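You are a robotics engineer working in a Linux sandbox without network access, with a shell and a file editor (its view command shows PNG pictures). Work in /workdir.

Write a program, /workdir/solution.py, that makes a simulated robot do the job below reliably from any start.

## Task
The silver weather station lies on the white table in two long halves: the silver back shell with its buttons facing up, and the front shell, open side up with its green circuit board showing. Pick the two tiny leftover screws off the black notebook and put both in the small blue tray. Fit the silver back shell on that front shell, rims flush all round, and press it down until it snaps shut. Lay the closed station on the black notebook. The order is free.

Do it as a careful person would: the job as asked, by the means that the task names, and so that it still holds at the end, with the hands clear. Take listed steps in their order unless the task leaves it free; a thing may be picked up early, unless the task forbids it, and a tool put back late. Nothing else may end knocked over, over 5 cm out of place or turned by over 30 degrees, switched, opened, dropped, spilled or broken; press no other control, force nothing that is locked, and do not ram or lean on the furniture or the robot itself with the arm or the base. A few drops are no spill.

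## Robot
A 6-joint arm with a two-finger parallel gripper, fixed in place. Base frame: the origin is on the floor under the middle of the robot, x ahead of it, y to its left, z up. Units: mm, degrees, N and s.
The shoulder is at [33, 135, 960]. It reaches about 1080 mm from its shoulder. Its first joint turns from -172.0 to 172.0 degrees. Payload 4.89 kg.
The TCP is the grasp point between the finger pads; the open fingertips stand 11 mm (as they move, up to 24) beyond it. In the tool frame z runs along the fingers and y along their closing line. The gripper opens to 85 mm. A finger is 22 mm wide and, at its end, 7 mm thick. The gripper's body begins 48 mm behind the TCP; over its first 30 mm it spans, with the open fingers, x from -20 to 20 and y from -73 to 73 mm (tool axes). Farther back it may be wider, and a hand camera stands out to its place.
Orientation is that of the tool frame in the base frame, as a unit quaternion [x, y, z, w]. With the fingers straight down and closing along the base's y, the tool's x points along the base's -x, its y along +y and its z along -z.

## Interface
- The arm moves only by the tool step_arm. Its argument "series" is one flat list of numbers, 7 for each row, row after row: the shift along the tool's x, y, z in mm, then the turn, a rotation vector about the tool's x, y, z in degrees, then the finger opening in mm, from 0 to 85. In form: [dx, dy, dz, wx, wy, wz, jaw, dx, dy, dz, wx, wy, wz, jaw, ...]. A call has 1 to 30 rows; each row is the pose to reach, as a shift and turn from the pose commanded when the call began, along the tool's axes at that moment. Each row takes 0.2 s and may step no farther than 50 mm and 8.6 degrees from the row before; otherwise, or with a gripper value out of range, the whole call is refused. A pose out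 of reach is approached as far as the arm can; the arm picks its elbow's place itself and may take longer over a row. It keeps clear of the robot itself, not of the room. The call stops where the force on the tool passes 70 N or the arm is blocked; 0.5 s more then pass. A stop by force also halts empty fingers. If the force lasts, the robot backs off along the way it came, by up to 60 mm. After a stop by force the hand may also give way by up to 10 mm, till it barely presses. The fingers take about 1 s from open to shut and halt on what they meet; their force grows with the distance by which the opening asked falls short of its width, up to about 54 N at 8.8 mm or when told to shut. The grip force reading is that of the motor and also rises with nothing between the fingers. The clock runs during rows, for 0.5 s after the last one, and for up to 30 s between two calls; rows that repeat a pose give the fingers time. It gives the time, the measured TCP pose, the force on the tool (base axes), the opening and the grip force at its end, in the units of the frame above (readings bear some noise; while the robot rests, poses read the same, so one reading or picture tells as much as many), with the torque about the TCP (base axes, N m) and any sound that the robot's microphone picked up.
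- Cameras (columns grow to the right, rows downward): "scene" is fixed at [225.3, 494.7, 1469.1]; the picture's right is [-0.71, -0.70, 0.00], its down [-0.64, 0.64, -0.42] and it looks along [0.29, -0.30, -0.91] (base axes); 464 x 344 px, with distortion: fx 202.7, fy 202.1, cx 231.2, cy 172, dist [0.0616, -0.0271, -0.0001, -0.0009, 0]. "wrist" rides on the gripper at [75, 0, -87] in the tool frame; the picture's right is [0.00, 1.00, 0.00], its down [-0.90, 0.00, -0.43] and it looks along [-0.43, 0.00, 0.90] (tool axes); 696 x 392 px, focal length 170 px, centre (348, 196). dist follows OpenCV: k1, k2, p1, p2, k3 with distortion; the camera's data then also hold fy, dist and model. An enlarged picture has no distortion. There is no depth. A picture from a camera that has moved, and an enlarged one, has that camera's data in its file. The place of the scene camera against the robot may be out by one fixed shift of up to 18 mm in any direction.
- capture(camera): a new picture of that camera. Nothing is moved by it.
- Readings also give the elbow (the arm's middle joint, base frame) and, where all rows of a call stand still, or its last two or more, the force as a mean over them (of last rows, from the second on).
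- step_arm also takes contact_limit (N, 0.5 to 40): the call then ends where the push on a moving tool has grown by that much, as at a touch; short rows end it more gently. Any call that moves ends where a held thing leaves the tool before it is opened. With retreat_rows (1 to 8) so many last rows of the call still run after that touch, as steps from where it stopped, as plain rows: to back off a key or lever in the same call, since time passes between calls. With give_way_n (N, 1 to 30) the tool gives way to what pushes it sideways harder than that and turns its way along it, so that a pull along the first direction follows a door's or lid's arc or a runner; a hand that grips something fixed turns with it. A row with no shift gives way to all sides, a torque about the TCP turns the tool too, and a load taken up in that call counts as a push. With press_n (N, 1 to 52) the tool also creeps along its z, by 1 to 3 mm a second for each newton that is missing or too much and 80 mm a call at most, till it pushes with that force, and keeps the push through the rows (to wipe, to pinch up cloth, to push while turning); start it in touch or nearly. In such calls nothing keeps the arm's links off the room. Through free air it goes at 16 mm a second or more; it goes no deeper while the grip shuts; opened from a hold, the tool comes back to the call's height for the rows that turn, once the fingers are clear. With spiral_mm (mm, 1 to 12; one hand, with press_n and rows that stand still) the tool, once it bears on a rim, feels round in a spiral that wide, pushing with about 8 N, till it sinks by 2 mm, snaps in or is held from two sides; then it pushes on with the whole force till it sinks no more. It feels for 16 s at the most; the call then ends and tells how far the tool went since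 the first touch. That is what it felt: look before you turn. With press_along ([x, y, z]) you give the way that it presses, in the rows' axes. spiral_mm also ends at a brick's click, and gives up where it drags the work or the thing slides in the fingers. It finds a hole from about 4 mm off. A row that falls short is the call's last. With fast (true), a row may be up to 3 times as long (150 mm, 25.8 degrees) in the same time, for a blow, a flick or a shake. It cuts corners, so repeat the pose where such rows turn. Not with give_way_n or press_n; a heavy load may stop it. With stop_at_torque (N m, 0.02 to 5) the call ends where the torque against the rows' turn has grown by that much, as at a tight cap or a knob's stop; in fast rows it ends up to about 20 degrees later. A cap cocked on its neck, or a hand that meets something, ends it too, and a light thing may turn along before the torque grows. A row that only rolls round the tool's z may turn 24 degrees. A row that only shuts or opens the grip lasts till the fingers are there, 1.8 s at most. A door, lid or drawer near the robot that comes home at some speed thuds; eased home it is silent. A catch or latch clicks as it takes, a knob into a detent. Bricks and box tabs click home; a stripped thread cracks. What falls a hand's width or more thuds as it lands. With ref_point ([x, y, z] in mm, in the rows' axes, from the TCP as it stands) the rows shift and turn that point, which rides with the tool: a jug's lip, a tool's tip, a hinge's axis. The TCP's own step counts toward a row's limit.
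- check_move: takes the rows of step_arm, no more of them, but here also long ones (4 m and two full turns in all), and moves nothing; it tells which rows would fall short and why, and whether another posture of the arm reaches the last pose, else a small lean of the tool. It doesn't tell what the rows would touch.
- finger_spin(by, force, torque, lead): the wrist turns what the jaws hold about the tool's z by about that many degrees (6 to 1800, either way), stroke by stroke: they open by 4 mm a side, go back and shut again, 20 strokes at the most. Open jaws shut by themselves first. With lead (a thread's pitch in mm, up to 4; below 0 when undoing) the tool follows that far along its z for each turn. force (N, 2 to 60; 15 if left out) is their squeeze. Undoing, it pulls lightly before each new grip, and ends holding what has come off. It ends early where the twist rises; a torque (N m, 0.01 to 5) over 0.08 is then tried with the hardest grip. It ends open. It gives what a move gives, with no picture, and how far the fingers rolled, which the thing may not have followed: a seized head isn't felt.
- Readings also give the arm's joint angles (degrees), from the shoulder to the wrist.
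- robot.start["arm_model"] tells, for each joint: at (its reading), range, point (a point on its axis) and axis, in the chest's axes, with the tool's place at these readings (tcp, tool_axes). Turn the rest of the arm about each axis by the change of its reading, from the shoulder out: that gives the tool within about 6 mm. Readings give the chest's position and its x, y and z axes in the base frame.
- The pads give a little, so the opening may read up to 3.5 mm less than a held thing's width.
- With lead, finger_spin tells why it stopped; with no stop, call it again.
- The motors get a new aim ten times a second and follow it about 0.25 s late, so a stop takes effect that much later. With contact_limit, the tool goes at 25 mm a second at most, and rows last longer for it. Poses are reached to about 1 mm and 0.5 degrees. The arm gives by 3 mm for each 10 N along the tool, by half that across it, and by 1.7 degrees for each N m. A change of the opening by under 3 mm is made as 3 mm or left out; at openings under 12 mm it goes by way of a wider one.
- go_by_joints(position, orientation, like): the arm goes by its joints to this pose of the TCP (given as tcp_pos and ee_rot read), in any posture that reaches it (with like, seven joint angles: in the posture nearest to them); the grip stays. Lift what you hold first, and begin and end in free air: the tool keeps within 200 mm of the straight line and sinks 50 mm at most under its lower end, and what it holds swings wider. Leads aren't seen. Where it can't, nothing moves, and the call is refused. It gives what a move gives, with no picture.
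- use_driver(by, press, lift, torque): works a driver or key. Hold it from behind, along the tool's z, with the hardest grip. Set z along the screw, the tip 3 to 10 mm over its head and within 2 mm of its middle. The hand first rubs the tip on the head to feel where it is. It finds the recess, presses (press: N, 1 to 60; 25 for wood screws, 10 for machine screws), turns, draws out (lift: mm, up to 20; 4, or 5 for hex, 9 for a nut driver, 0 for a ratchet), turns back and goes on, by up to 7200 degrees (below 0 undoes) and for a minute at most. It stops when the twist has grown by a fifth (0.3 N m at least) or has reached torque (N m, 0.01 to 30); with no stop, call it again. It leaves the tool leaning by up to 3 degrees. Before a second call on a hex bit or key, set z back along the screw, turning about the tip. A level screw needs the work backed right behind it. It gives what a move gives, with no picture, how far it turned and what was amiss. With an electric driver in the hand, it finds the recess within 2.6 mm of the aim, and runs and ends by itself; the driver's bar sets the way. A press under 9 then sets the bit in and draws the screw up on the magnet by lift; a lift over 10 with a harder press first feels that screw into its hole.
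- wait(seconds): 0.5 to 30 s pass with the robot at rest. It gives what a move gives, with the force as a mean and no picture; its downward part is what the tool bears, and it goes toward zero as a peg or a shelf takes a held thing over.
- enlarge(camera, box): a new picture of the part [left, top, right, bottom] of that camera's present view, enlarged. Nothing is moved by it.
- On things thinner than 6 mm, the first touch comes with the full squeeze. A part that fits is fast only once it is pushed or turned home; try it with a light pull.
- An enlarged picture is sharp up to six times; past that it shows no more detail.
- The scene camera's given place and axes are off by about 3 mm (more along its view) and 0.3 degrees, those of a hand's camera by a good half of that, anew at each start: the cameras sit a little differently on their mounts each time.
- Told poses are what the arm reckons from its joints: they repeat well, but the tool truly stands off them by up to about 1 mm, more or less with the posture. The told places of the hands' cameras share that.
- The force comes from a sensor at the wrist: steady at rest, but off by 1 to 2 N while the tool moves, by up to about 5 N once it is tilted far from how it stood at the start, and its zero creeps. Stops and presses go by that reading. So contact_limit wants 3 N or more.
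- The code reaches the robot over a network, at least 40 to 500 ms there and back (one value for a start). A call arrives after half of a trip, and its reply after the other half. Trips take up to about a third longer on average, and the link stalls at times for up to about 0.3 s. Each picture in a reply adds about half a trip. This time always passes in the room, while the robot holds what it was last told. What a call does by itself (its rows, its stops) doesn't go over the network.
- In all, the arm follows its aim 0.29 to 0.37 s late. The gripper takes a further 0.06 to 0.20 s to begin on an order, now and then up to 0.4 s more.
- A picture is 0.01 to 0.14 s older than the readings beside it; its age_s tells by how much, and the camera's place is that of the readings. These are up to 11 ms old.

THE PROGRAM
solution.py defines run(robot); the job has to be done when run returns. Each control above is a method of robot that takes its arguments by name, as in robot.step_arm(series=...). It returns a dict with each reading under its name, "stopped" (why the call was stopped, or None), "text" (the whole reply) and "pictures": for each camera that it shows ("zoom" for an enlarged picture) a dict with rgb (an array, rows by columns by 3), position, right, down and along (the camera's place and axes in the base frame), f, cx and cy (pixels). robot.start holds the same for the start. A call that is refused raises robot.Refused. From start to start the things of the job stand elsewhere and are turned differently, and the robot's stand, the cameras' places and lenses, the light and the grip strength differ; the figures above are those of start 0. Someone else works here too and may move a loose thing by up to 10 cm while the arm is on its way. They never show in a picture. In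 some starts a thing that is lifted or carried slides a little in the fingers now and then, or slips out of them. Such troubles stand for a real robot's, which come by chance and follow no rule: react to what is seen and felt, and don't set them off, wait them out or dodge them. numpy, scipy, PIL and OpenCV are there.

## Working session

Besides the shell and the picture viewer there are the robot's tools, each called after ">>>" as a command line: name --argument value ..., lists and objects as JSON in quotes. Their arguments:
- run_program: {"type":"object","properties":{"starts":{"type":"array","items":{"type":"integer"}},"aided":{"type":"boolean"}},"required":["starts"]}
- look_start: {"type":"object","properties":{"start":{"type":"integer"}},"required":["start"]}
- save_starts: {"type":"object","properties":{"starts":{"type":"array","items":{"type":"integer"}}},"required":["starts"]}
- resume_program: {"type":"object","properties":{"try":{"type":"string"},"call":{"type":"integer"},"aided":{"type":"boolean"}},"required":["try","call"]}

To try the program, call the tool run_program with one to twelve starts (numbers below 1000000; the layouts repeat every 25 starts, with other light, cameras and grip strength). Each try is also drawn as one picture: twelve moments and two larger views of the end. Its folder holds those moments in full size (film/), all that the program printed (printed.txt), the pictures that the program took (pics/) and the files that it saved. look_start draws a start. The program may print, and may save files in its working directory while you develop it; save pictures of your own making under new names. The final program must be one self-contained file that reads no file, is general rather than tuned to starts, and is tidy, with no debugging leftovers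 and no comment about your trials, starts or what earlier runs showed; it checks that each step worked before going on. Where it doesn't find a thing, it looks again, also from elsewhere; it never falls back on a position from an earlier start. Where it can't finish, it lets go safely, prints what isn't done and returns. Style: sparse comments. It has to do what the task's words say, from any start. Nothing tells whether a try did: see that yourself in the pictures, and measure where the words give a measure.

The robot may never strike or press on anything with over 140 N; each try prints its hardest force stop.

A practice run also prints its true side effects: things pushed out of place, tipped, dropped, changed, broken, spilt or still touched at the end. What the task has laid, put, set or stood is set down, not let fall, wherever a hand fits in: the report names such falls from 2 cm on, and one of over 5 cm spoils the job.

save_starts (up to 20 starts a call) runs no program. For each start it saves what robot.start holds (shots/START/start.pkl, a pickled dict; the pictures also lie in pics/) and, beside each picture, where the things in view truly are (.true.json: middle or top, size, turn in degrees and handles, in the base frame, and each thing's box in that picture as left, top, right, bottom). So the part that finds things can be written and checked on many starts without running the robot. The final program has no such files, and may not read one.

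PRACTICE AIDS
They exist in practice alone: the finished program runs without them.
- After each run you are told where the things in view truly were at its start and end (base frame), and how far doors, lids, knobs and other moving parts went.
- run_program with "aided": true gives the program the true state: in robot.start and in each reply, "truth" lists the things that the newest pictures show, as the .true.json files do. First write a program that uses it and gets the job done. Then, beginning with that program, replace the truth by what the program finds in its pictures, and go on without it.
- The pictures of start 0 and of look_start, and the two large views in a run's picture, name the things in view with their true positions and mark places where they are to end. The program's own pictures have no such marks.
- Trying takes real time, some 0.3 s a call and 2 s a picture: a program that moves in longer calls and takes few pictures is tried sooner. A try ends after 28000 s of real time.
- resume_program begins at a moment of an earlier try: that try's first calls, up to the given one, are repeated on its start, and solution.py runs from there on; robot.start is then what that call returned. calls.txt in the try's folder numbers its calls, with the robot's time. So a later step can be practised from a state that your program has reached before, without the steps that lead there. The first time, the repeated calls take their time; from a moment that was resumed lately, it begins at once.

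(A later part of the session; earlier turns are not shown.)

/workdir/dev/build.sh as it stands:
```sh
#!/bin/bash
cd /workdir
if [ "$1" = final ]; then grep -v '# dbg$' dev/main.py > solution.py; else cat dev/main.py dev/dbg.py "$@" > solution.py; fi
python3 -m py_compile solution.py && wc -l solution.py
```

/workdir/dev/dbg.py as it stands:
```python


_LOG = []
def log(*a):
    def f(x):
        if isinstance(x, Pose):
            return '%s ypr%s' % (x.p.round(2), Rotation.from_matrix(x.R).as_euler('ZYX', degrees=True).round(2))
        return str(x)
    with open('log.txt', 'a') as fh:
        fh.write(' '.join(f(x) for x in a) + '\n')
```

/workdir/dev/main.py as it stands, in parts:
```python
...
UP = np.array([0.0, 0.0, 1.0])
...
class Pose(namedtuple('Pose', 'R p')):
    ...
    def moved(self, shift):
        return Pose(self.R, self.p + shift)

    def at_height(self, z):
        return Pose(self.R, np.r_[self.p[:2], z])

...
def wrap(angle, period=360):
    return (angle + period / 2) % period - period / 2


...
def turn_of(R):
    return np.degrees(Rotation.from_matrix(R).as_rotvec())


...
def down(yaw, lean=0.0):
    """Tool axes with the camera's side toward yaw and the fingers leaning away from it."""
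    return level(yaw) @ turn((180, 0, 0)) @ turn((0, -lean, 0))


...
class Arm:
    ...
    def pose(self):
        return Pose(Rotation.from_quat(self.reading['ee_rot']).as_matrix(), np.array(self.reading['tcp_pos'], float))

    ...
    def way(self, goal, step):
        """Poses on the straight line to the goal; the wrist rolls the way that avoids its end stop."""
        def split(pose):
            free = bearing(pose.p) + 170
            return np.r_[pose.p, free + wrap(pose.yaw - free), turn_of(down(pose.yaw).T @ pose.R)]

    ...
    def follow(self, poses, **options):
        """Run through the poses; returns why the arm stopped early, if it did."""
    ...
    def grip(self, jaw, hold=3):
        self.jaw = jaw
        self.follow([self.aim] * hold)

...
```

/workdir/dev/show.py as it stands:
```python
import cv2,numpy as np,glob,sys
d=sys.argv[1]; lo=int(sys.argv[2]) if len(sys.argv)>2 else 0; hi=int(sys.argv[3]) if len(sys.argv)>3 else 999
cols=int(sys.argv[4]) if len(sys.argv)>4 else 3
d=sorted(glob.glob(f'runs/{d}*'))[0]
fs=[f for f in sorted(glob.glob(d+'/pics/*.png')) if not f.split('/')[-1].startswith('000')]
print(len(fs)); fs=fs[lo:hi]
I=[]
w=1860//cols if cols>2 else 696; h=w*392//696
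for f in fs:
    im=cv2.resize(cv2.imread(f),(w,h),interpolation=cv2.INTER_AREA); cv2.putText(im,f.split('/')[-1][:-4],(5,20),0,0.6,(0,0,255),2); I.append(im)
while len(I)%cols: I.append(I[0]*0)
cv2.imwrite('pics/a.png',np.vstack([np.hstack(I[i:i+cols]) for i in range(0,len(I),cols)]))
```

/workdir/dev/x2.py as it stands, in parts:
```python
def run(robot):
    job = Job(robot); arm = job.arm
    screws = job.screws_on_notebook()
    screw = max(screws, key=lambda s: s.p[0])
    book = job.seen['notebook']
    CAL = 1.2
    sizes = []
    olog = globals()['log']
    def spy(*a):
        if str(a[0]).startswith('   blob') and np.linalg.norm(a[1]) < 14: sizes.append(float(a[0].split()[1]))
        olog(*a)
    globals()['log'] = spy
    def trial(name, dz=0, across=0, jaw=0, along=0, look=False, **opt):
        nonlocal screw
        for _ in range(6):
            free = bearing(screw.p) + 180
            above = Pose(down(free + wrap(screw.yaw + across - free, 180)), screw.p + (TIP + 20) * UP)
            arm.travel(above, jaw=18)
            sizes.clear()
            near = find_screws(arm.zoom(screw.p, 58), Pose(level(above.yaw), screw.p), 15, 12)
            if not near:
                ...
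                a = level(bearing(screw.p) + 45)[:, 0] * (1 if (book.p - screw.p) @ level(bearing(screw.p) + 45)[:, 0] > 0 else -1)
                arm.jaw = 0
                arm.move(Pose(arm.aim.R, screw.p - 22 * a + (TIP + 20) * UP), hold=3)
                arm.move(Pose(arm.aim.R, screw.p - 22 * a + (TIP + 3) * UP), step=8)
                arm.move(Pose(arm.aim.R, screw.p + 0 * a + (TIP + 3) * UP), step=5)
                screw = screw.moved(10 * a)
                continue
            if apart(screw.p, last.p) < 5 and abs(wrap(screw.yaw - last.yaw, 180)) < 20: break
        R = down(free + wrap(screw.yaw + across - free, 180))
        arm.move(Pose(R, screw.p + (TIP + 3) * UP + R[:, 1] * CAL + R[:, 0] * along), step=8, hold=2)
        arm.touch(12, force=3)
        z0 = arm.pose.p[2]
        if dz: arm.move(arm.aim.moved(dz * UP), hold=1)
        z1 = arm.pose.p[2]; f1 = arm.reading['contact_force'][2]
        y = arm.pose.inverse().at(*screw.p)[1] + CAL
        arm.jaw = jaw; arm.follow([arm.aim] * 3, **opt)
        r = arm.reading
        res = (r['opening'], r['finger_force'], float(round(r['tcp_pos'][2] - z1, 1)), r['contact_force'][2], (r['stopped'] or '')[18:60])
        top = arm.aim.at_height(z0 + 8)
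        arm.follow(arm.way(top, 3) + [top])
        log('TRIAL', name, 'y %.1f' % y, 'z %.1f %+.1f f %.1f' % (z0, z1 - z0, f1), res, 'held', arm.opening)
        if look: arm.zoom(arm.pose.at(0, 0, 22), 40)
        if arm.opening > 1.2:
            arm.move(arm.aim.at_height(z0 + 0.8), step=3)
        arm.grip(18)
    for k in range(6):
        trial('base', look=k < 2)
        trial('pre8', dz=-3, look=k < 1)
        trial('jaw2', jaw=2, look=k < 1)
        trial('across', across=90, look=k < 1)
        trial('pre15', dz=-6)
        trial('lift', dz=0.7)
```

>>> run_program --starts '[1]'

```text
start 1: the program crashed; ended at 446 s after 301 calls; force stops 2, the hardest at 70 N; side effects: none; picture: runs/015_start1/film.png
truly, at the start (base frame, mm): screw tray middle [540.0, 643.0, 768.0], turned 38.0 degrees; silver weather station middle [495.0, 495.0, 767.0], turned -45.0 degrees; notebook middle [679.0, 283.0, 766.0], turned 45.0 degrees; silver station back shell middle [283.0, 707.0, 770.0], turned -45.0 degrees
truly, at the end (base frame, mm): screw tray middle [540.0, 643.0, 768.0], turned 38.0 degrees; case screw middle [658.0, 323.0, 774.0], turned 165.0 degrees; silver weather station middle [495.0, 495.0, 767.0], turned -45.0 degrees; notebook middle [690.0, 282.0, 766.0], turned 46.0 degrees; silver station talk button middle [579.0, 411.0, 768.0], slid to -0.0 (shut 0.0, open 1.0); stand cord middle [794.0, 501.0, 765.0]; charger start button middle [960.0, 416.0, 788.0], slid to -0.0 (shut 0.0, open 1.0); battery charger middle [944.0, 449.0, 773.0], turned -41.0 degrees; stand adapter plug middle [1119.0, 196.0, 890.0], turned -135.0 degrees; sponge middle [1061.0, 502.0, 776.0]; battery charger cord middle [1118.0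, 325.0, 779.0]; rechargeable battery middle [973.0, 634.0, 771.0], turned 45.0 degrees; rechargeable tray middle [958.0, 647.0, 767.0], turned -42.0 degrees; rechargeable battery middle [943.0, 660.0, 771.0], turned 50.0 degrees; grey station battery cover middle [802.0, 719.0, 762.0], turned -109.0 degrees
truly, parts that move: silver station channel button slides from 0 (shut) to 1 (open) mm: -0 at the start, -0 to -0 on the way, -0 at the end; tester button slides from 0 (shut) to 1 (open) mm: -0 at the start, -0 to -0 on the way, -0 at the end; silver station alarm button slides from 0 (shut) to 1 (open) mm: -0 at the start, -0 to -0 on the way, -0 at the end; silver station hour button slides from 0 (shut) to 1 (open) mm: -0 at the start, -0 to -0 on the way, -0 at the end; charger start button slides from 0 (shut) to 1 (open) mm: -0 at the start, -0 to -0 on the way, -0 at the end; silver station talk button slides from 0 (shut) to 1 (open) mm: -0 at the start, -0 to -0 on the way, -0 at the end
Traceback (most recent call last):
  File "solution.py", line 746, in run
    trial('pre15', dz=-6)
    ~~~~~^^^^^^^^^^^^^^^^
  File "solution.py", line 712, in trial
    screw = min(job.screws_on_notebook(), key=lambda s: apart(s.p, screw.p)); continue
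ValueError: min() iterable argument is empty
```

```bash
cd /workdir && grep -E 'TRIAL' runs/015_start1/log.txt; python3 dev/show.py 015 6 36 5
```

```text
TRIAL base y 0.4 z 796.9 +0.0 f 0.7 (3.2, 48.5, -0.1, 0.5, '') held 3.2
TRIAL pre8 y -0.2 z 796.7 -0.1 f 6.2 (0.0, 43.1, 2.9, 2.5, 'the held thing left the tool; the commande') held 0.0
TRIAL jaw2 y 0.3 z 796.8 +0.0 f 0.5 (3.2, 49.1, 0.0, -0.1, '') held 3.2
TRIAL across y -0.2 z 796.8 +0.0 f 0.8 (8.7, 53.6, 0.1, 0.3, '') held 8.7
TRIAL pre15 y 0.2 z 796.7 +0.0 f 12.5 (3.2, 48.8, -0.1, 12.5, '') held 3.2
TRIAL lift y -0.2 z 796.8 +1.1 f 0.0 (0.0, 43.4, 1.4, 4.3, 'the force on the tool passed its limit at ') held 0.0
TRIAL base y 0.1 z 796.7 +0.0 f 0.5 (3.2, 48.7, 0.2, 0.9, '') held 3.2
TRIAL pre8 y 0.1 z 796.8 +0.0 f 7.0 (3.2, 48.5, -0.1, 6.3, '') held 3.2
TRIAL jaw2 y -0.2 z 796.7 +0.0 f 0.3 (3.2, 49.0, 0.0, 0.3, '') held 3.2
TRIAL across y 0.3 z 796.8 +0.0 f 0.9 (0.0, 43.5, 2.7, 1.9, 'the held thing left the tool; the commande') held 0.0
TRIAL pre15 y 0.6 z 796.8 -0.1 f 12.3 (3.2, 48.9, -0.1, 12.3, '') held 3.2
TRIAL lift y -0.7 z 796.7 +0.0 f 0.7 (0.0, 43.5, 3.1, 1.6, 'the held thing left the tool; the commande') held 0.0
TRIAL base y -0.2 z 796.6 +0.0 f 0.2 (3.2, 48.6, 0.1, 0.0, '') held 3.2
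TRIAL pre8 y 0.2 z 796.9 +0.0 f 7.5 (3.2, 49.1, -0.1, 7.0, '') held 3.2
TRIAL jaw2 y -0.3 z 796.7 +0.0 f 1.7 (3.2, 49.2, 0.0, 0.8, '') held 3.2
TRIAL across y 0.3 z 796.9 +0.0 f 0.6 (0.0, 44.0, 0.9, 1.9, 'the held thing left the tool; the commande') held 0.0
TRIAL pre15 y -0.2 z 796.7 +0.0 f 12.9 (3.2, 49.2, -0.1, 11.2, '') held 3.2
TRIAL lift y -0.1 z 796.6 +1.1 f 0.1 (0.0, 43.6, 1.8, 3.9, '') held 0.0
TRIAL base y 0.2 z 796.7 +0.0 f 1.1 (3.2, 49.0, 0.0, 1.0, '') held 3.2
TRIAL pre8 y 0.0 z 796.8 +0.0 f 6.4 (3.2, 48.6, -0.2, 6.8, '') held 3.2
TRIAL jaw2 y 0.2 z 796.7 +0.0 f 0.8 (3.2, 48.4, 0.2, 0.8, '') held 3.2
TRIAL across y 0.0 z 796.8 +0.0 f 0.3 (0.0, 42.7, -0.2, 0.1, 'the held thing left the tool; the commande') held 0.0
TRIAL pre15 y -0.5 z 796.6 +0.0 f 14.0 (3.2, 48.9, 0.0, 14.2, '') held 0.0
TRIAL lift y -1.1 z 796.9 +0.0 f 3.7 (2.3, 47.3, 1.0, 0.6, '') held 2.3
TRIAL base y 0.4 z 797.0 +0.0 f 0.8 (3.2, 49.4, 0.0, 1.1, '') held 3.2
TRIAL pre8 y -0.0 z 797.0 -0.2 f 7.8 (3.2, 48.8, -0.1, 7.5, '') held 3.2
TRIAL jaw2 y 0.7 z 796.9 +0.0 f 0.4 (3.2, 48.7, 0.0, 1.0, '') held 3.2
TRIAL across y 0.2 z 796.8 +0.0 f 0.2 (0.0, 43.0, -0.2, 0.9, 'the held thing left the tool; the commande') held 0.0
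49
```

View /workdir/pics/a.png

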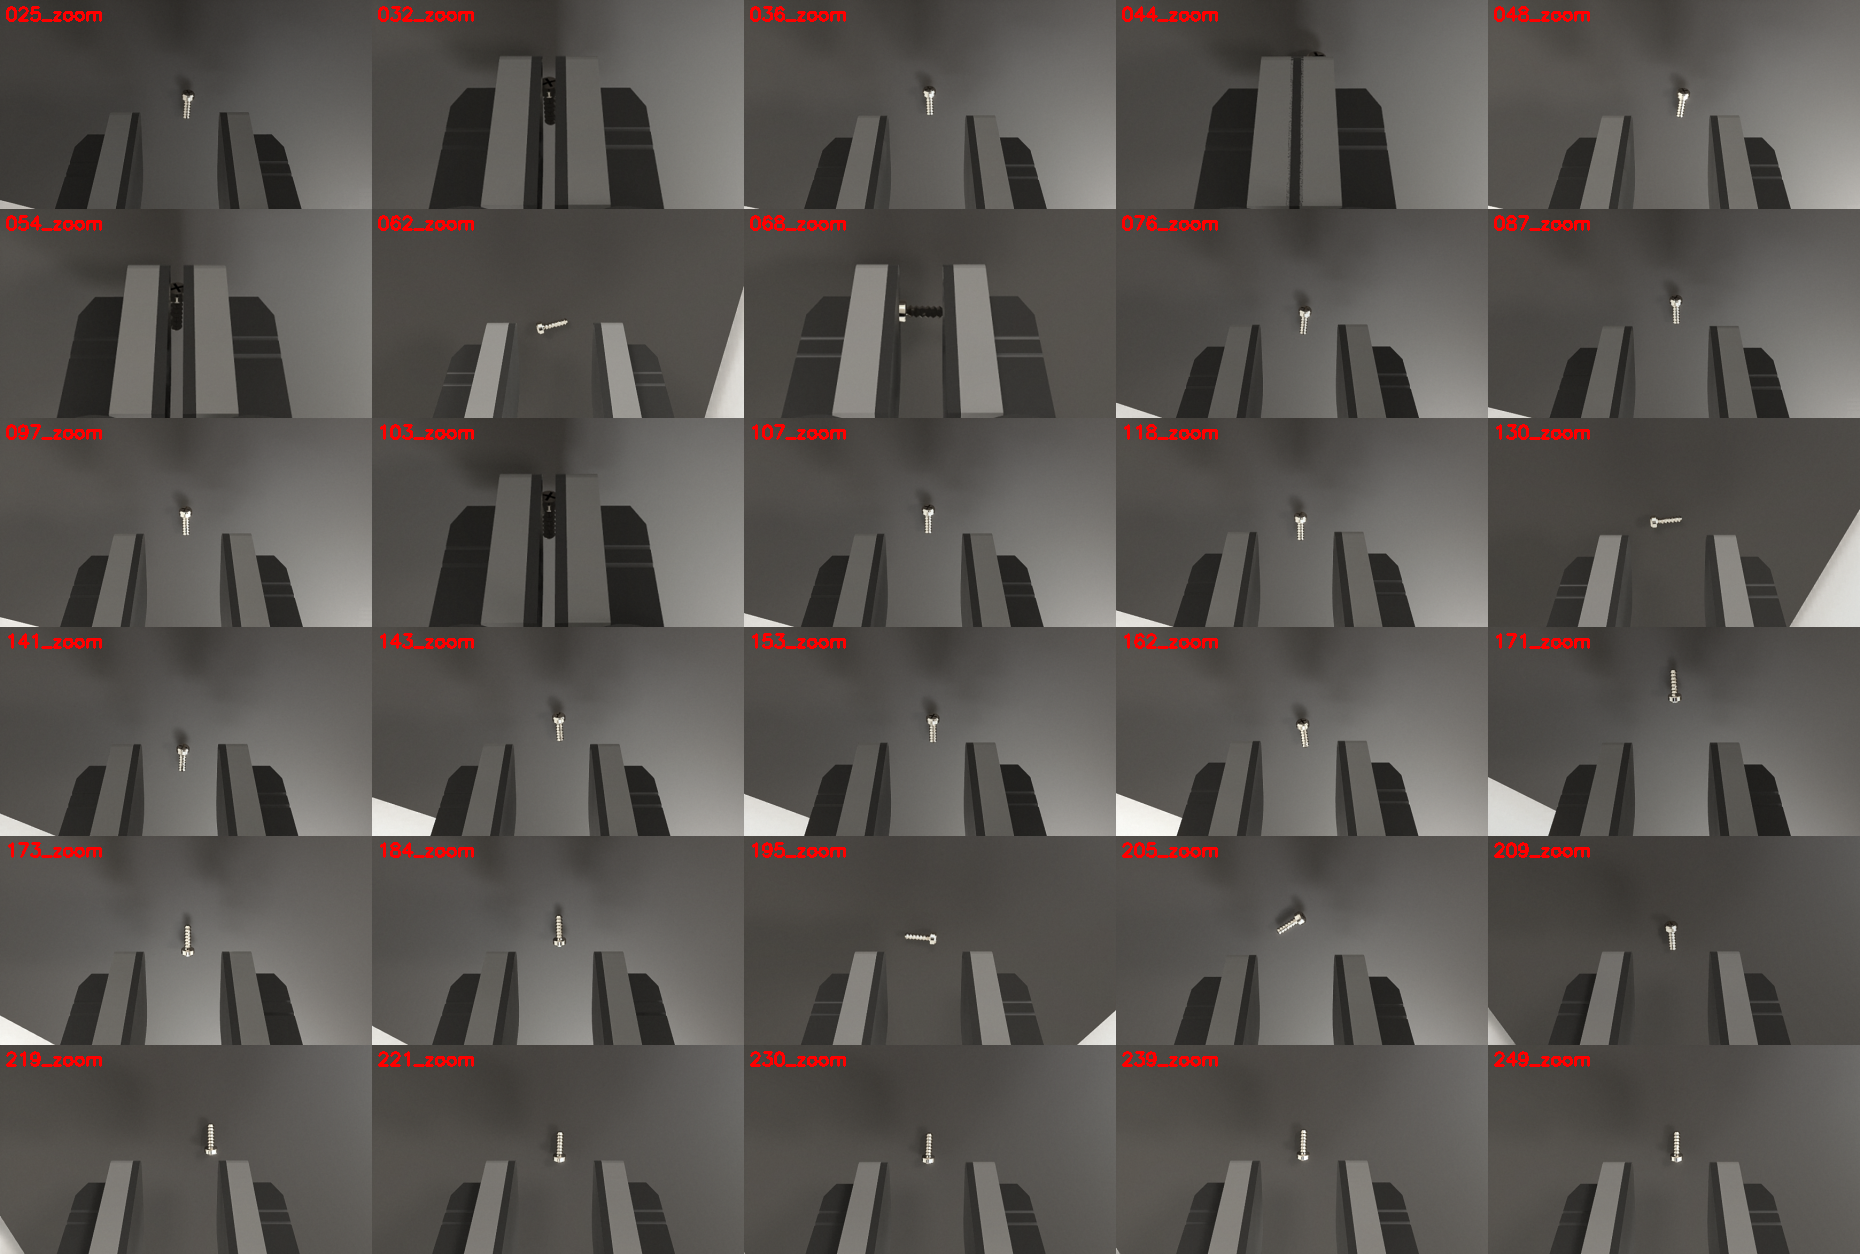

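```bash
cd /workdir && python3 - <<'E'
s=open('dev/x2.py').read()
s=s.replace("CAL = 1.2","CAL = 1.2 if robot.start['tcp_pos'][0] < 300 else 0.4\n    rng = np.random.default_rng(int(robot.start['tcp_pos'][0]))")
s=s.replace("look=False, **opt","look=False, jaw0=18, **opt")
s=s.replace("R[:, 1] * CAL + R[:, 0] * along), step=8, hold=2)","R[:, 1] * (CAL + rng.uniform(-1.3, 1.3)) + R[:, 0] * along), step=8, hold=2)")
s=s.replace("        R = down(free + wrap(screw.yaw + across - free, 180))\n","        R = down(free + wrap(screw.yaw + across - free, 180))\n        arm.jaw = jaw0\n")
s=s.replace("        top = arm.aim.at_height(z0 + 8)\n","        if 'press_n' in opt: arm.follow(arm.way(arm.aim.moved(12 * UP), 3)); arm.aim = arm.pose\n        top = arm.aim.at_height(z0 + 8)\n")
s=s.replace("'held', arm.opening)","'held', arm.opening, 'yaw %.0f' % above.yaw, 'tilt', turn_of(down(above.yaw).T @ tilt0).round(2))")
s=s.replace("        arm.jaw = jaw; arm.follow","        tilt0 = arm.pose.R\n        arm.jaw = jaw; arm.follow")
a=s.index("    for k in range(6):\n        trial('base'")
s=s[:a]+'''    for k in range(14):
        trial('base')
        trial('pre10', dz=-4.5)
        trial('pre20', dz=-9)
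        trial('press6', press_n=6)
        trial('jaw12', jaw0=12)
'''
open('dev/x3.py','w').write(s)
E
dev/build.sh dev/x3.py
```

```text
750 solution.py
```

>>> run_program --starts '[0,1]'

```text
start 0: the program ran to its end; ended at 939 s after 627 calls; force stops 1, the hardest at 70 N; side effects: notebook was pushed out of place; picture: runs/016_start0/film.png
truly, at the start (base frame, mm): screw tray middle [720.0, 652.0, 770.0], turned -144.0 degrees; silver weather station middle [566.0, 495.0, 767.0], turned -45.0 degrees; notebook middle [750.0, 283.0, 766.0], turned 45.0 degrees
truly, at the end (base frame, mm): case screw middle [814.0, 288.0, 774.0], turned 51.0 degrees; screw tray middle [720.0, 652.0, 770.0], turned -144.0 degrees; case screw middle [752.0, 305.0, 775.0], turned -35.0 degrees; silver weather station middle [566.0, 495.0, 767.0], turned -45.0 degrees; notebook middle [801.0, 297.0, 766.0], turned 45.0 degrees; stand cord middle [865.0, 501.0, 765.0]; charger start button middle [1031.0, 416.0, 788.0], slid to -0.0 (shut 0.0, open 1.0); battery charger middle [1015.0, 449.0, 773.0], turned -41.0 degrees; battery charger cord middle [1189.0, 325.0, 779.0]; sponge middle [1131.0, 502.0, 776.0]; stand adapter plug middle [1190.0, 196.0, 890.0], turned -135.0 degrees; rechargeable battery middle [1044.0, 634.0, 771.0], turned 45.0 degrees; rechargeable tray middle [1029.0, 647.0, 767.0], turned -42.0 degrees; rechargeable battery middle [1014.0, 660.0, 771.0], turned 50.0 degrees; grey station battery cover middle [873.0, 719.0, 762.0], turned -109.0 degrees
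truly, parts that move: silver station alarm button slides from 0 (shut) to 1 (open) mm: -0 at the start, -0 to -0 on the way, -0 at the end; silver station hour button slides from 0 (shut) to 1 (open) mm: -0 at the start, -0 to -0 on the way, -0 at the end; silver station unit button slides from 0 (shut) to 1 (open) mm: -0 at the start, -0 to -0 on the way, -0 at the end; silver station channel button slides from 0 (shut) to 1 (open) mm: -0 at the start, -0 to -0 on the way, -0 at the end; silver station talk button slides from 0 (shut) to 1 (open) mm: -0 at the start, -0 to -0 on the way, -0 at the end; charger start button slides from 0 (shut) to 1 (open) mm: -0 at the start, -0 to -0 on the way, -0 at the end

start 1: the program ran to its end; ended at 1002 s after 666 calls; force stops 0; side effects: notebook was pushed out of place; picture: runs/016_start1/film.png
truly, at the start (base frame, mm): screw tray middle [540.0, 643.0, 768.0], turned 38.0 degrees; silver weather station middle [495.0, 495.0, 767.0], turned -45.0 degrees; notebook middle [679.0, 283.0, 766.0], turned 45.0 degrees; silver station back shell middle [283.0, 707.0, 770.0], turned -45.0 degrees
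truly, at the end (base frame, mm): case screw middle [774.0, 241.0, 774.0], turned -121.0 degrees; screw tray middle [540.0, 643.0, 768.0], turned 38.0 degrees; case screw middle [680.0, 293.0, 775.0], turned 131.0 degrees; silver weather station middle [495.0, 495.0, 767.0], turned -45.0 degrees; notebook middle [730.0, 295.0, 766.0], turned 53.0 degrees; charger start button middle [960.0, 416.0, 788.0], slid to -0.0 (shut 0.0, open 1.0); stand cord middle [794.0, 501.0, 765.0]; battery charger middle [944.0, 449.0, 773.0], turned -41.0 degrees; battery charger cord middle [1118.0, 325.0, 779.0]; sponge middle [1061.0, 502.0, 776.0]; rechargeable battery middle [973.0, 634.0, 771.0], turned 45.0 degrees; rechargeable tray middle [958.0, 647.0, 767.0], turned -42.0 degrees
truly, parts that move: silver station alarm button slides from 0 (shut) to 1 (open) mm: -0 at the start, -0 to -0 on the way, -0 at the end; silver station channel button slides from 0 (shut) to 1 (open) mm: -0 at the start, -0 to -0 on the way, -0 at the end; tester button slides from 0 (shut) to 1 (open) mm: -0 at the start, -0 to -0 on the way, -0 at the end; charger start button slides from 0 (shut) to 1 (open) mm: -0 at the start, -0 to -0 on the way, -0 at the end; silver station talk button slides from 0 (shut) to 1 (open) mm: -0 at the start, -0 to -0 on the way, -0 at the end
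```

```bash
cd /workdir; for d in runs/016*; do echo $d; grep -E 'TRIAL' $d/log.txt | sort -s -k2,2 | cut -c7-170 | sed 's/the held thing left the tool; the commande/LEFT/; s/the force on the tool passed its limit at /F70/'; done
```

```text
runs/016_start0
base y 0.6 z 797.0 +0.0 f -0.1 (3.1, 48.3, 0.1, -0.2, '') held 3.1 yaw -117 tilt [-0.1  -0.06  4.09]
base y 0.5 z 796.8 +0.0 f 0.3 (3.1, 49.0, 0.1, 0.0, '') held 3.1 yaw -116 tilt [  0.08  -0.35 -11.23]
base y -1.1 z 796.8 +0.0 f 0.6 (3.1, 48.9, 0.1, 1.0, '') held 3.1 yaw -102 tilt [ 0.   -0.   10.52]
base y -0.3 z 796.7 +0.0 f 0.3 (0.0, 43.8, 3.0, 2.0, 'LEFT') held 0.0 yaw -123 tilt [-0.05  0.1   2.99]
base y -0.1 z 796.7 +0.0 f 0.2 (0.0, 42.9, 2.6, 1.9, 'LEFT') held 0.0 yaw -131 tilt [ 0.   -0.    2.96]
base y 0.3 z 796.7 +0.0 f -0.1 (3.1, 48.3, 0.2, -0.4, '') held 3.1 yaw -140 tilt [-0.04  0.11  1.12]
base y 0.7 z 796.6 +0.0 f 0.5 (3.1, 48.7, 0.2, 0.7, '') held 3.1 yaw -149 tilt [-0.03  0.11  2.54]
base y 0.8 z 796.5 +0.0 f 0.8 (3.1, 49.4, 0.1, 0.8, '') held 3.1 yaw -171 tilt [ 0.    0.   -4.19]
base y 0.0 z 796.8 +0.0 f 0.4 (3.1, 49.0, 0.1, 0.2, '') held 3.1 yaw 180 tilt [ 0.   -0.    7.41]
base y -0.7 z 796.7 +0.0 f 0.5 (0.0, 43.8, 2.8, 6.3, '') held 0.0 yaw 134 tilt [ 0.11 -0.04  1.75]
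base y 0.6 z 796.7 +0.0 f 0.1 (3.1, 49.3, 0.1, -0.1, '') held 3.1 yaw 126 tilt [-0.31  0.16  0.85]
base y 1.0 z 796.8 +0.0 f 0.9 (3.1, 49.3, 0.1, 0.6, '') held 3.1 yaw 126 tilt [ 0.    0.   -0.58]
base y -0.5 z 796.9 +0.0 f 0.2 (3.1, 49.6, 0.0, 0.3, '') held 3.1 yaw 130 tilt [ 0.1  -0.05  1.13]
base y -0.1 z 796.7 +0.0 f -0.5 (3.1, 48.7, 0.0, -0.7, '') held 3.1 yaw 120 tilt [-0.06 -0.1  -7.98]
jaw12 y 0.8 z 796.8 +0.0 f 0.6 (3.1, 48.4, 0.0, 0.4, '') held 3.1 yaw -117 tilt [ 0.04  0.16 -1.01]
jaw12 y 0.5 z 796.9 +0.0 f 1.1 (0.0, 43.2, 2.5, 4.3, 'F70') held 0.0 yaw -103 tilt [ 0.    0.   -0.82]
jaw12 y -1.0 z 797.0 +0.0 f 0.9 (3.1, 49.2, 0.1, 0.1, '') held 3.1 yaw -119 tilt [-0.06  0.1   4.42]
jaw12 y -0.7 z 796.8 +0.0 f 0.4 (3.1, 49.1, 0.1, -0.2, '') held 3.1 yaw -133 tilt [ 0.    0.   -0.99]
jaw12 y -1.1 z 796.6 +0.0 f 0.4 (3.1, 48.3, 0.0, 0.3, '') held 3.1 yaw -147 tilt [ 0.    0.   -6.92]
jaw12 y 0.5 z 796.6 +0.0 f 0.2 (3.1, 49.1, 0.0, -0.5, '') held 3.1 yaw -174 tilt [-0.01  0.11 -3.68]
jaw12 y -0.5 z 796.8 +0.0 f 0.7 (0.0, 43.6, 2.6, 5.1, '') held 0.0 yaw -173 tilt [ 0.   0.  -1.5]
jaw12 y 1.0 z 796.8 +0.0 f 0.0 (3.1, 48.2, 0.1, -0.5, '') held 3.1 yaw -169 tilt [ 0.31  0.38 11.52]
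jaw12 y 0.3 z 796.8 +0.0 f 0.6 (0.0, 43.7, 1.3, 0.9, 'LEFT') held 0.0 yaw 158 tilt [ 0.11 -0.02  2.97]
jaw12 y 0.6 z 796.7 +0.0 f 0.6 (3.1, 49.5, 0.0, 0.1, '') held 3.1 yaw 127 tilt [ 0.1  -0.05  0.31]
jaw12 y 0.1 z 796.7 +0.0 f -0.1 (3.1, 49.3, 0.1, -0.1, '') held 3.1 yaw 135 tilt [ 0.  -0.   7.4]
jaw12 y -0.7 z 796.9 +0.0 f 0.2 (3.1, 48.3, 0.2, 0.3, '') held 3.1 yaw 130 tilt [-0.01  0.26  0.69]
jaw12 y -0.3 z 796.9 +0.0 f -0.2 (0.0, 43.7, 2.5, 4.2, '') held 0.0 yaw 123 tilt [-0.04  0.41  3.08]
jaw12 y -0.9 z 796.9 +0.0 f 0.7 (3.1, 48.8, 0.0, 0.6, '') held 3.1 yaw 130 tilt [ 0.1  -0.05  0.78]
pre10 y -0.7 z 796.8 -0.1 f 7.7 (0.0, 40.5, 2.9, 1.6, 'LEFT') held 0.0 yaw -121 tilt [0.2  0.11 2.67]
pre10 y -0.5 z 796.8 -0.1 f 8.8 (3.1, 48.7, -0.2, 10.2, '') held 3.1 yaw -105 tilt [-0.07  0.09 -1.12]
pre10 y 1.7 z 796.7 +0.0 f 7.4 (3.1, 48.6, -0.1, 8.8, '') held 3.1 yaw -113 tilt [ 0.   -0.    3.25]
pre10 y -0.5 z 796.6 +0.0 f 8.1 (3.1, 48.6, -0.1, 9.7, '') held 3.1 yaw -126 tilt [ 0.   -0.    5.38]
pre10 y -0.4 z 796.7 -0.1 f 7.7 (3.1, 49.0, 0.1, 9.5, '') held 3.1 yaw -134 tilt [  0.     0.   -12.13]
pre10 y -1.0 z 796.8 -0.2 f 10.0 (3.1, 49.0, -0.1, 10.2, '') held 0.0 yaw -141 tilt [ 0.04 -0.11  1.77]
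pre10 y -0.1 z 796.5 +0.0 f 8.4 (3.1, 48.5, 0.3, 9.5, '') held 3.1 yaw -174 tilt [ 0.01 -0.11 -3.38]
pre10 y -0.9 z 796.8 -0.1 f 8.6 (0.0, 44.0, 2.5, 13.8, '') held 0.0 yaw -169 tilt [ 0.    0.   -0.65]
pre10 y -0.9 z 796.8 -0.1 f 7.2 (3.1, 48.7, 0.0, 9.5, '') held 3.1 yaw 172 tilt [-0.12 -0.11  1.07]
pre10 y -0.4 z 796.6 -0.1 f 8.1 (3.1, 24.6, -0.1, 9.2, '') held 3.1 yaw 132 tilt [ 0.   -0.    0.75]
pre10 y -1.1 z 797.0 -0.1 f 8.4 (0.0, 43.8, 2.3, 13.4, '') held 0.0 yaw 125 tilt [ 0.1  -0.05  0.9 ]
pre10 y -0.7 z 796.9 +0.0 f 8.0 (3.1, 49.1, -0.2, 8.6, '') held 3.1 yaw 127 tilt [ 0.    0.   -2.48]
pre10 y -0.6 z 797.0 -0.1 f 7.7 (3.1, 48.8, -0.1, 8.6, '') held 3.1 yaw 129 tilt [-0.05 -0.1   1.48]
pre10 y 0.1 z 796.8 -0.1 f 7.0 (3.1, 48.6, 0.0, 8.7, '') held 3.1 yaw -176 tilt [ 0.   -0.    5.58]
pre20 y 1.8 z 796.8 -0.2 f 17.5 (3.1, 36.6, -0.2, 17.0, '') held 0.0 yaw -124 tilt [-0.05  0.1  -3.65]
pre20 y -0.2 z 796.7 +0.0 f 17.4 (3.1, 48.9, -0.2, 16.5, '') held 3.1 yaw -104 tilt [ 0.    0.   -0.53]
pre20 y -0.0 z 796.6 +0.0 f 16.8 (3.1, 49.0, 0.0, 15.8, '') held 3.1 yaw -116 tilt [ 0.   -0.    2.97]
pre20 y 0.2 z 796.6 +0.0 f 16.5 (4.4, 3.5, 0.0, 17.0, '') held 3.1 yaw -132 tilt [ 0.05 -0.1  -0.71]
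pre20 y 1.2 z 796.9 +0.0 f 17.0 (3.1, 48.9, -0.1, 15.8, '') held 3.1 yaw -122 tilt [ 0.   -0.   18.72]
pre20 y 0.7 z 796.7 +0.0 f 17.5 (3.1, 22.3, 0.0, 16.0, '') held 3.1 yaw -142 tilt [ 0.   -0.    2.42]
pre20 y -1.3 z 796.8 +0.0 f 16.8 (3.1, 48.3, -0.1, 16.2, '') held 3.1 yaw -170 tilt [ 0.01 -0.11  1.11]
pre20 y -0.6 z 796.7 +0.0 f 16.6 (3.1, 23.4, 0.2, 16.5, '') held 3.1 yaw -169 tilt [ 0.01 -0.11 -0.19]
pre20 y -1.0 z 796.8 -0.1 f 17.8 (3.1, 48.5, 0.3, 17.7, '') held 0.0 yaw 171 tilt [-1.00e-02 -1.10e-01 -1.59e+01]
pre20 y 1.3 z 796.8 +0.0 f 17.1 (3.1, 48.8, -0.1, 16.2, '') held 3.1 yaw 131 tilt [ 0.   -0.    0.99]
pre20 y 0.5 z 796.8 -0.2 f 16.7 (3.1, 35.2, 0.1, 16.4, '') held 0.0 yaw 125 tilt [ 0.   -0.    0.62]
pre20 y 1.1 z 796.7 +0.0 f 17.2 (3.1, 48.6, -0.1, 15.9, '') held 3.1 yaw 130 tilt [-0.05 -0.1  -2.43]
pre20 y -0.7 z 796.6 +0.0 f 16.8 (3.1, 32.7, -0.1, 15.3, '') held 3.1 yaw 127 tilt [-0.05 -0.1   0.18]
pre20 y -1.4 z 796.8 +0.0 f 16.8 (3.1, 48.7, -0.2, 15.6, '') held 3.1 yaw 179 tilt [-0.   -0.11 -0.85]
press6 y 0.7 z 796.8 +0.0 f 0.9 (3.1, 49.2, 0.1, 6.3, '') held 3.1 yaw -120 tilt [ 0.    0.   -2.67]
press6 y 1.3 z 796.8 +0.0 f 0.4 (3.1, 49.4, 0.1, 5.8, '') held 3.1 yaw -104 tilt [ 0.    0.   -0.43]
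press6 y -2.0 z 796.6 +0.0 f 0.8 (3.1, 48.7, 0.2, 6.0, '') held 3.1 yaw -119 tilt [ 0. -0.  0.]
press6 y 0.5 z 796.8 +0.0 f 1.1 (3.1, 49.4, -0.1, 6.5, '') held 3.1 yaw -131 tilt [ 0.05 -0.1   1.22]
press6 y 0.0 z 796.6 +0.0 f 0.3 (3.1, 48.6, 0.0, 6.3, '') held 3.1 yaw -141 tilt [ 0.   -0.    5.69]
press6 y -0.7 z 796.7 +0.0 f 0.4 (3.1, 48.6, 0.1, 6.1, '') held 0.0 yaw -145 tilt [-0.03  0.11 -0.56]
press6 y 0.0 z 796.8 +0.0 f 1.2 (3.1, 49.0, -0.1, 6.0, '') held 3.1 yaw -172 tilt [ 0.   -0.    1.05]
press6 y 0.7 z 796.7 +0.0 f 0.1 (3.1, 48.9, -0.1, 6.1, '') held 3.1 yaw -168 tilt [ 0.01 -0.11  0.11]
press6 y -0.7 z 796.8 +0.0 f 0.0 (0.0, 43.5, 2.4, 6.9, '') held 0.0 yaw -173 tilt [ 0.    0.   -0.35]
press6 y 0.6 z 796.9 +0.0 f 0.5 (3.1, 48.3, 0.1, 6.3, '') held 3.1 yaw 130 tilt [ 0.   -0.    3.68]
press6 y -0.6 z 796.7 +0.0 f 0.6 (3.1, 48.8, 0.0, 6.1, '') held 3.1 yaw 124 tilt [ -0.1    0.05 -11.23]
press6 y 0.8 z 796.7 +0.0 f 0.1 (3.1, 49.2, -0.1, 6.0, '') held 3.1 yaw 132 tilt [-0.05 -0.1   1.38]
press6 y -1.1 z 796.7 +0.0 f 0.3 (3.1, 49.0, 0.1, 5.5, '') held 3.1 yaw 127 tilt [ 0.05 -0.15  4.37]
press6 y 1.6 z 796.9 +0.0 f 0.1 (0.0, 43.7, 2.7, 0.5, 'LEFT') held 0.0 yaw 125 tilt [ 0.26 -0.01 -6.03]
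runs/016_start1
  upright, toppling
base y -0.7 z 796.7 +0.0 f 0.7 (3.2, 48.2, 0.1, 0.7, '') held 3.2 yaw -117 tilt [0.1  0.06 3.58]
base y -0.1 z 796.6 +0.0 f 0.4 (3.2, 48.6, 0.2, 0.9, '') held 3.2 yaw -124 tilt [ 0.05 -0.1   1.83]
base y 0.8 z 796.9 +0.0 f 0.9 (0.0, 43.0, 2.6, 2.0, 'LEFT') held 0.0 yaw -152 tilt [ 0.   -0.    0.62]
base y 1.5 z 796.6 +0.0 f 1.3 (3.2, 48.4, 0.0, 1.0, '') held 3.2 yaw 163 tilt [-0.16 -0.32  3.79]
base y -1.1 z 796.8 +0.0 f 0.0 (2.1, 46.9, 1.5, 4.0, '') held 1.6 yaw -98 tilt [ 0.09  0.08 -4.94]
base y -1.7 z 796.8 +0.0 f 0.1 (0.0, 43.3, 2.6, 5.1, '') held 0.0 yaw -163 tilt [-0.02  0.11 16.78]
base y 1.4 z 796.8 +0.0 f 1.6 (3.2, 48.6, 0.1, 1.7, '') held 3.2 yaw -176 tilt [-0.    0.11  0.63]
base y 0.0 z 796.7 +0.0 f 1.1 (3.2, 49.8, 0.1, 1.2, '') held 3.2 yaw 171 tilt [ 0.11 -0.01  9.16]
base y 0.5 z 796.9 +0.0 f 1.5 (3.2, 48.7, 0.0, 0.6, '') held 3.2 yaw 168 tilt [-0.35 -0.08 -4.33]
base y 1.2 z 796.7 +0.0 f 0.6 (3.2, 48.5, 0.1, 0.6, '') held 3.2 yaw 111 tilt [ 0.09 -0.07  0.96]
base y -1.0 z 796.7 +0.0 f 1.4 (0.0, 43.1, 3.1, 2.4, 'LEFT') held 0.0 yaw -83 tilt [-0.01  0.16  1.77]
base y 2.1 z 796.5 +0.0 f 1.3 (0.0, 43.9, 2.9, 6.2, '') held 0.0 yaw -99 tilt [ 0.   -0.    1.68]
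base y 0.4 z 796.7 +0.0 f 1.4 (3.2, 48.7, 0.1, 1.5, '') held 3.2 yaw -136 tilt [-0.11 -0.04  0.83]
base y 0.2 z 796.7 +0.0 f 0.5 (3.2, 48.5, 0.2, 0.8, '') held 3.2 yaw 121 tilt [-0.2   0.11 -0.  ]
jaw12 y 1.5 z 796.7 +0.0 f 0.5 (0.0, 44.2, 2.8, 4.3, '') held 0.0 yaw -122 tilt [ 0.06 -0.1   1.09]
jaw12 y -0.6 z 796.9 +0.0 f 0.8 (0.0, 43.2, 2.5, 5.8, '') held 0.0 yaw -150 tilt [-0.14  0.08  1.51]
jaw12 y -0.7 z 796.8 +0.0 f 1.3 (3.2, 48.3, 0.0, 1.3, '') held 3.2 yaw -148 tilt [-0.03  0.11  1.73]
jaw12 y 1.4 z 797.0 +0.0 f 1.1 (3.2, 48.6, 0.0, 0.8, '') held 3.2 yaw -104 tilt [-0.34 -0.12 -6.21]
jaw12 y 0.8 z 796.8 +0.0 f 0.8 (3.2, 48.8, 0.0, 0.4, '') held 3.2 yaw -164 tilt [ 0.    0.   -1.15]
jaw12 y 0.6 z 796.7 +0.0 f 1.2 (3.2, 48.5, 0.0, 0.9, '') held 3.2 yaw 175 tilt [ 0.    0.11 -8.06]
jaw12 y 0.6 z 796.7 +0.0 f 0.9 (3.2, 49.1, 0.0, 1.0, '') held 3.2 yaw 168 tilt [ 0.    0.   -2.57]
jaw12 y -0.4 z 796.8 +0.0 f 0.6 (3.2, 48.9, 0.0, 0.0, '') held 3.2 yaw 170 tilt [0.24 0.09 1.88]
jaw12 y 0.1 z 796.7 +0.0 f 1.4 (0.0, 43.8, 2.5, 5.6, '') held 0.0 yaw -75 tilt [-1.7000e-01  3.5000e-01  1.7386e+02]
jaw12 y 0.7 z 796.8 +0.0 f 1.0 (3.2, 49.3, 0.0, 0.5, '') held 3.2 yaw -83 tilt [0.16 0.01 0.31]
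jaw12 y -0.1 z 796.8 +0.0 f 0.3 (3.2, 49.3, 0.0, 0.0, '') held 3.2 yaw -92 tilt [ 0.   -0.    7.18]
jaw12 y -0.4 z 796.7 +0.0 f 1.0 (0.0, 42.9, 0.2, 1.0, 'LEFT') held 0.0 yaw -104 tilt [-0.16  0.02  7.92]
jaw12 y -1.3 z 796.7 +0.0 f 1.1 (3.2, 48.1, 0.4, 1.3, '') held 3.2 yaw 122 tilt [-0.2   0.11  1.12]
jaw12 y -0.1 z 796.8 +0.0 f 1.2 (3.2, 49.1, 0.0, 1.2, '') held 3.2 yaw 132 tilt [ 0.05  0.1  -1.95]
pre10 y 0.3 z 796.6 +0.0 f 8.9 (3.2, 49.1, -0.1, 10.0, '') held 3.2 yaw -120 tilt [ 0.1   0.06 -1.27]
pre10 y -0.1 z 796.6 +0.0 f 8.7 (3.2, 49.1, -0.1, 11.2, '') held 3.2 yaw -125 tilt [ 0.05 -0.1   0.79]
pre10 y -1.4 z 796.8 +0.0 f 9.2 (3.2, 5.9, -0.1, 11.5, '') held 3.2 yaw -152 tilt [ 0.    0.   -0.91]
pre10 y -1.0 z 796.8 -0.1 f 8.9 (3.2, 48.5, -0.2, 10.7, '') held 3.2 yaw 131 tilt [0.05 0.1  2.33]
pre10 y -0.1 z 796.6 -0.1 f 8.4 (0.0, 41.2, 3.2, 4.0, 'LEFT') held 0.0 yaw -93 tilt [ 0.08  0.08 -1.33]
pre10 y -0.6 z 796.7 +0.0 f 9.8 (3.2, 49.0, -0.1, 10.8, '') held 3.2 yaw -180 tilt [ 0.   -0.    4.81]
pre10 y 0.3 z 796.9 +0.0 f 9.2 (3.2, 48.5, -0.1, 10.6, '') held 3.2 yaw 174 tilt [-0.01 -0.11 -1.07]
pre10 y -0.5 z 796.8 -0.1 f 9.0 (3.2, 49.0, -0.1, 9.2, '') held 3.2 yaw 161 tilt [-0.24 -0.08  1.01]
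pre10 y 0.9 z 796.7 -0.1 f 9.1 (3.2, 48.8, -0.1, 12.1, '') held 0.0 yaw 173 tilt [ 0.12  0.11 -3.84]
pre10 y -0.1 z 796.9 +0.0 f 9.3 (3.2, 49.0, -0.1, 10.9, '') held 3.2 yaw 109 tilt [  0.     0.   -15.12]
pre10 y -1.1 z 796.8 +0.0 f 8.9 (3.2, 49.0, -0.1, 10.4, '') held 3.2 yaw -85 tilt [ 0.   -0.    5.26]
pre10 y 0.8 z 796.7 +0.0 f 8.9 (3.2, 49.2, -0.1, 9.6, '') held 3.2 yaw -101 tilt [ 0.    0.   -0.01]
pre10 y -1.0 z 796.6 +0.0 f 8.6 (3.2, 48.6, 0.0, 10.7, '') held 3.2 yaw -137 tilt [ 0.    0.   -1.61]
pre10 y -0.6 z 796.7 -0.1 f 9.0 (3.2, 48.5, -0.1, 8.9, '') held 3.2 yaw 120 tilt [ 0.1  -0.06  1.95]
pre20 y 0.0 z 796.7 -0.1 f 18.8 (3.2, 48.9, 0.1, 18.0, '') held 3.2 yaw -119 tilt [0.1  0.06 5.46]
pre20 y 0.1 z 796.8 -0.1 f 19.6 (3.2, 48.6, -0.3, 18.6, '') held 3.2 yaw -126 tilt [ 0.05 -0.1  -0.54]
pre20 y -0.4 z 796.8 -0.2 f 19.2 (3.2, 49.0, 0.1, 17.4, '') held 3.2 yaw -152 tilt [ 0.14 -0.08 -3.19]
pre20 y -0.0 z 796.8 -0.1 f 18.9 (3.2, 48.3, 0.4, 19.2, '') held 3.2 yaw 129 tilt [-0.05 -0.1  -0.41]
pre20 y 1.5 z 796.8 -0.2 f 19.6 (3.2, 48.3, 0.0, 18.5, '') held 3.2 yaw -92 tilt [-0.08  0.08 -1.29]
pre20 y -1.5 z 796.7 -0.1 f 19.9 (3.2, 49.0, 0.1, 19.5, '') held 3.2 yaw 175 tilt [ 0.   -0.    0.94]
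pre20 y 0.9 z 796.9 -0.1 f 20.6 (3.2, 49.0, 0.0, 18.7, '') held 3.2 yaw 175 tilt [ 0.   -0.   11.83]
pre20 y -1.3 z 796.7 -0.2 f 19.3 (3.2, 48.7, 0.0, 18.7, '') held 3.2 yaw 160 tilt [ 0.11 -0.02  1.93]
pre20 y -1.0 z 796.7 -0.1 f 18.8 (3.2, 48.9, 0.0, 17.8, '') held 3.2 yaw -74 tilt [1.1000e-01 1.4000e-01 1.7719e+02]
pre20 y 1.2 z 796.8 -0.1 f 19.0 (3.7, 49.0, -0.1, 19.1, '') held 3.7 yaw -90 tilt [ 0.16  0.   -5.25]
pre20 y -0.2 z 796.7 -0.1 f 18.8 (3.2, 48.8, 0.4, 18.3, '') held 0.0 yaw -90 tilt [0.16 0.   2.8 ]
pre20 y -0.9 z 796.6 -0.1 f 18.8 (3.2, 35.7, 0.1, 18.8, '') held 0.0 yaw -101 tilt [ 0.   -0.    0.86]
pre20 y -0.2 z 796.7 -0.1 f 19.4 (3.2, 48.7, 0.0, 17.6, '') held 3.2 yaw -135 tilt [ 0.11  0.04 17.76]
pre20 y -0.9 z 796.6 -0.1 f 18.3 (3.2, 48.4, 0.5, 17.8, '') held 0.0 yaw 128 tilt [-0.15 -0.05 -0.91]
press6 y -0.7 z 796.7 +0.0 f 0.4 (3.2, 48.6, 0.1, 6.0, '') held 3.2 yaw -124 tilt [ 0.05 -0.1  -2.06]
press6 y -0.2 z 796.8 +0.0 f 0.6 (3.2, 48.7, 0.1, 4.7, '') held 3.2 yaw -125 tilt [ 0.    0.   -1.22]
press6 y -0.9 z 796.7 +0.0 f 0.5 (3.7, 48.9, -0.1, 4.9, '') held 3.7 yaw -148 tilt [ 0.   0.  -0.4]
press6 y -0.3 z 797.1 +0.0 f 1.3 (3.2, 48.3, 0.1, 5.3, '') held 3.2 yaw 129 tilt [-0.05 -0.1  -1.  ]
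press6 y -1.1 z 796.7 +0.0 f 0.9 (3.2, 48.6, 0.0, 7.6, '') held 0.0 yaw -90 tilt [ 0.   -0.    2.57]
press6 y -1.4 z 796.7 +0.0 f 0.9 (0.0, 44.1, 2.7, 6.6, '') held 0.0 yaw 174 tilt [ 0.   0.  -1.1]
press6 y 0.8 z 796.6 +0.0 f 1.0 (3.2, 49.2, 0.1, 5.3, '') held 3.2 yaw 163 tilt [-0.02 -0.11 -4.69]
press6 y 1.1 z 796.8 +0.0 f 1.0 (0.0, 44.0, 2.9, 6.9, '') held 0.0 yaw 158 tilt [ -0.05   0.36 -11.51]
press6 y -1.2 z 796.5 +0.0 f 0.7 (3.2, 48.6, -0.1, 6.2, '') held 3.2 yaw -71 tilt [0.16 0.03 4.26]
press6 y -0.4 z 796.7 +0.0 f 0.7 (3.2, 49.4, 0.0, 6.5, '') held 3.2 yaw -84 tilt [ 0.    0.   -1.93]
press6 y -0.1 z 796.6 +0.0 f 0.8 (0.0, 43.9, 2.7, 5.8, '') held 0.0 yaw -93 tilt [ 0.16 -0.   -0.55]
press6 y 0.8 z 796.7 +0.0 f 0.8 (3.2, 48.9, -0.1, 6.0, '') held 3.2 yaw -102 tilt [ 0.   -0.    1.98]
press6 y -0.7 z 796.7 +0.0 f 0.8 (3.2, 49.0, 0.1, 6.0, '') held 3.2 yaw 126 tilt [ 0.05 -0.15  4.63]
press6 y 1.0 z 796.7 +0.0 f 0.9 (3.2, 49.3, 0.2, 5.3, '') held 3.2 yaw 129 tilt [ 0.15  0.05 -2.12]
```

```bash
cd /workdir && python3 - <<'E'
s=open('dev/x3.py').read()
s=s.replace("jaw0=18, **opt","jaw0=18, stage=None, **opt")
s=s.replace("        tilt0 = arm.pose.R\n","        tilt0 = arm.pose.R\n        if stage: arm.grip(stage, hold=3)\n        o1 = arm.opening\n")
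s=s.replace("'yaw %.0f' % above.yaw, 'tilt', turn_of(down(above.yaw).T @ tilt0).round(2))","'yaw %.0f' % above.yaw, 'pre', o1)")
a=s.index("    for k in range(14):\n        trial('base'")
s=s[:a]+'''    for k in range(14):
        trial('stage5', stage=5)
        trial('jaw2', jaw=2)
        trial('jaw2.9', jaw=2.9)
        trial('diag', across=35)
        trial('stage6-2', stage=6, jaw=2.4)
'''
open('dev/x4.py','w').write(s)
E
cat > dev/trials.py <<'E'
import sys,re,glob,collections
C=collections.defaultdict(list)
for d in glob.glob(f'runs/{sys.argv[1]}*'):
    for l in open(d+'/log.txt'):
        if l.startswith('TRIAL') and 'held' in l:
            n=l.split()[1]; h=float(re.findall(r'held ([\d.]+)',l)[-1]); ff=float(re.search(r'\(([\d.]+), ([\d.]+)',l).group(2))
            C[n].append(('F' if 'limit' in l else '')+(f'{h}' if h>1 else 'x')+('' if ff>40 else f'/{ff:.0f}N'))
for n,v in C.items(): print(n, sum('x' not in a for a in v),'/',len(v),' '.join(v))
E
dev/build.sh dev/x4.py; python3 dev/trials.py 016
```

```text
752 solution.py
base 21 / 28 3.1 3.1 3.1 x x 3.1 3.1 3.1 3.1 x 3.1 3.1 3.1 3.1 3.2 3.2 x 3.2 1.6 x 3.2 3.2 3.2 3.2 x x 3.2 3.2
pre10 22 / 28 x 3.1 3.1 3.1 3.1 x 3.1 x 3.1 3.1/25N x 3.1 3.1 3.1 3.2 3.2 3.2/6N 3.2 x 3.2 3.2 3.2 x 3.2 3.2 3.2 3.2 3.2
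pre20 22 / 28 x/37N 3.1 3.1 3.1/4N 3.1 3.1/22N 3.1 3.1/23N x 3.1 x/35N 3.1 3.1/33N 3.1 3.2 3.2 3.2 3.2 3.2 3.2 3.2 3.2 3.2 3.7 x x/36N 3.2 x
press6 21 / 28 3.1 3.1 3.1 3.1 3.1 x 3.1 3.1 x 3.1 3.1 3.1 3.1 x 3.2 3.2 3.7 3.2 x x 3.2 x 3.2 3.2 x 3.2 3.2 3.2
jaw12 20 / 28 3.1 Fx 3.1 3.1 3.1 3.1 x 3.1 x 3.1 3.1 3.1 x 3.1 x x 3.2 3.2 3.2 3.2 3.2 3.2 x 3.2 3.2 x 3.2 3.2
```

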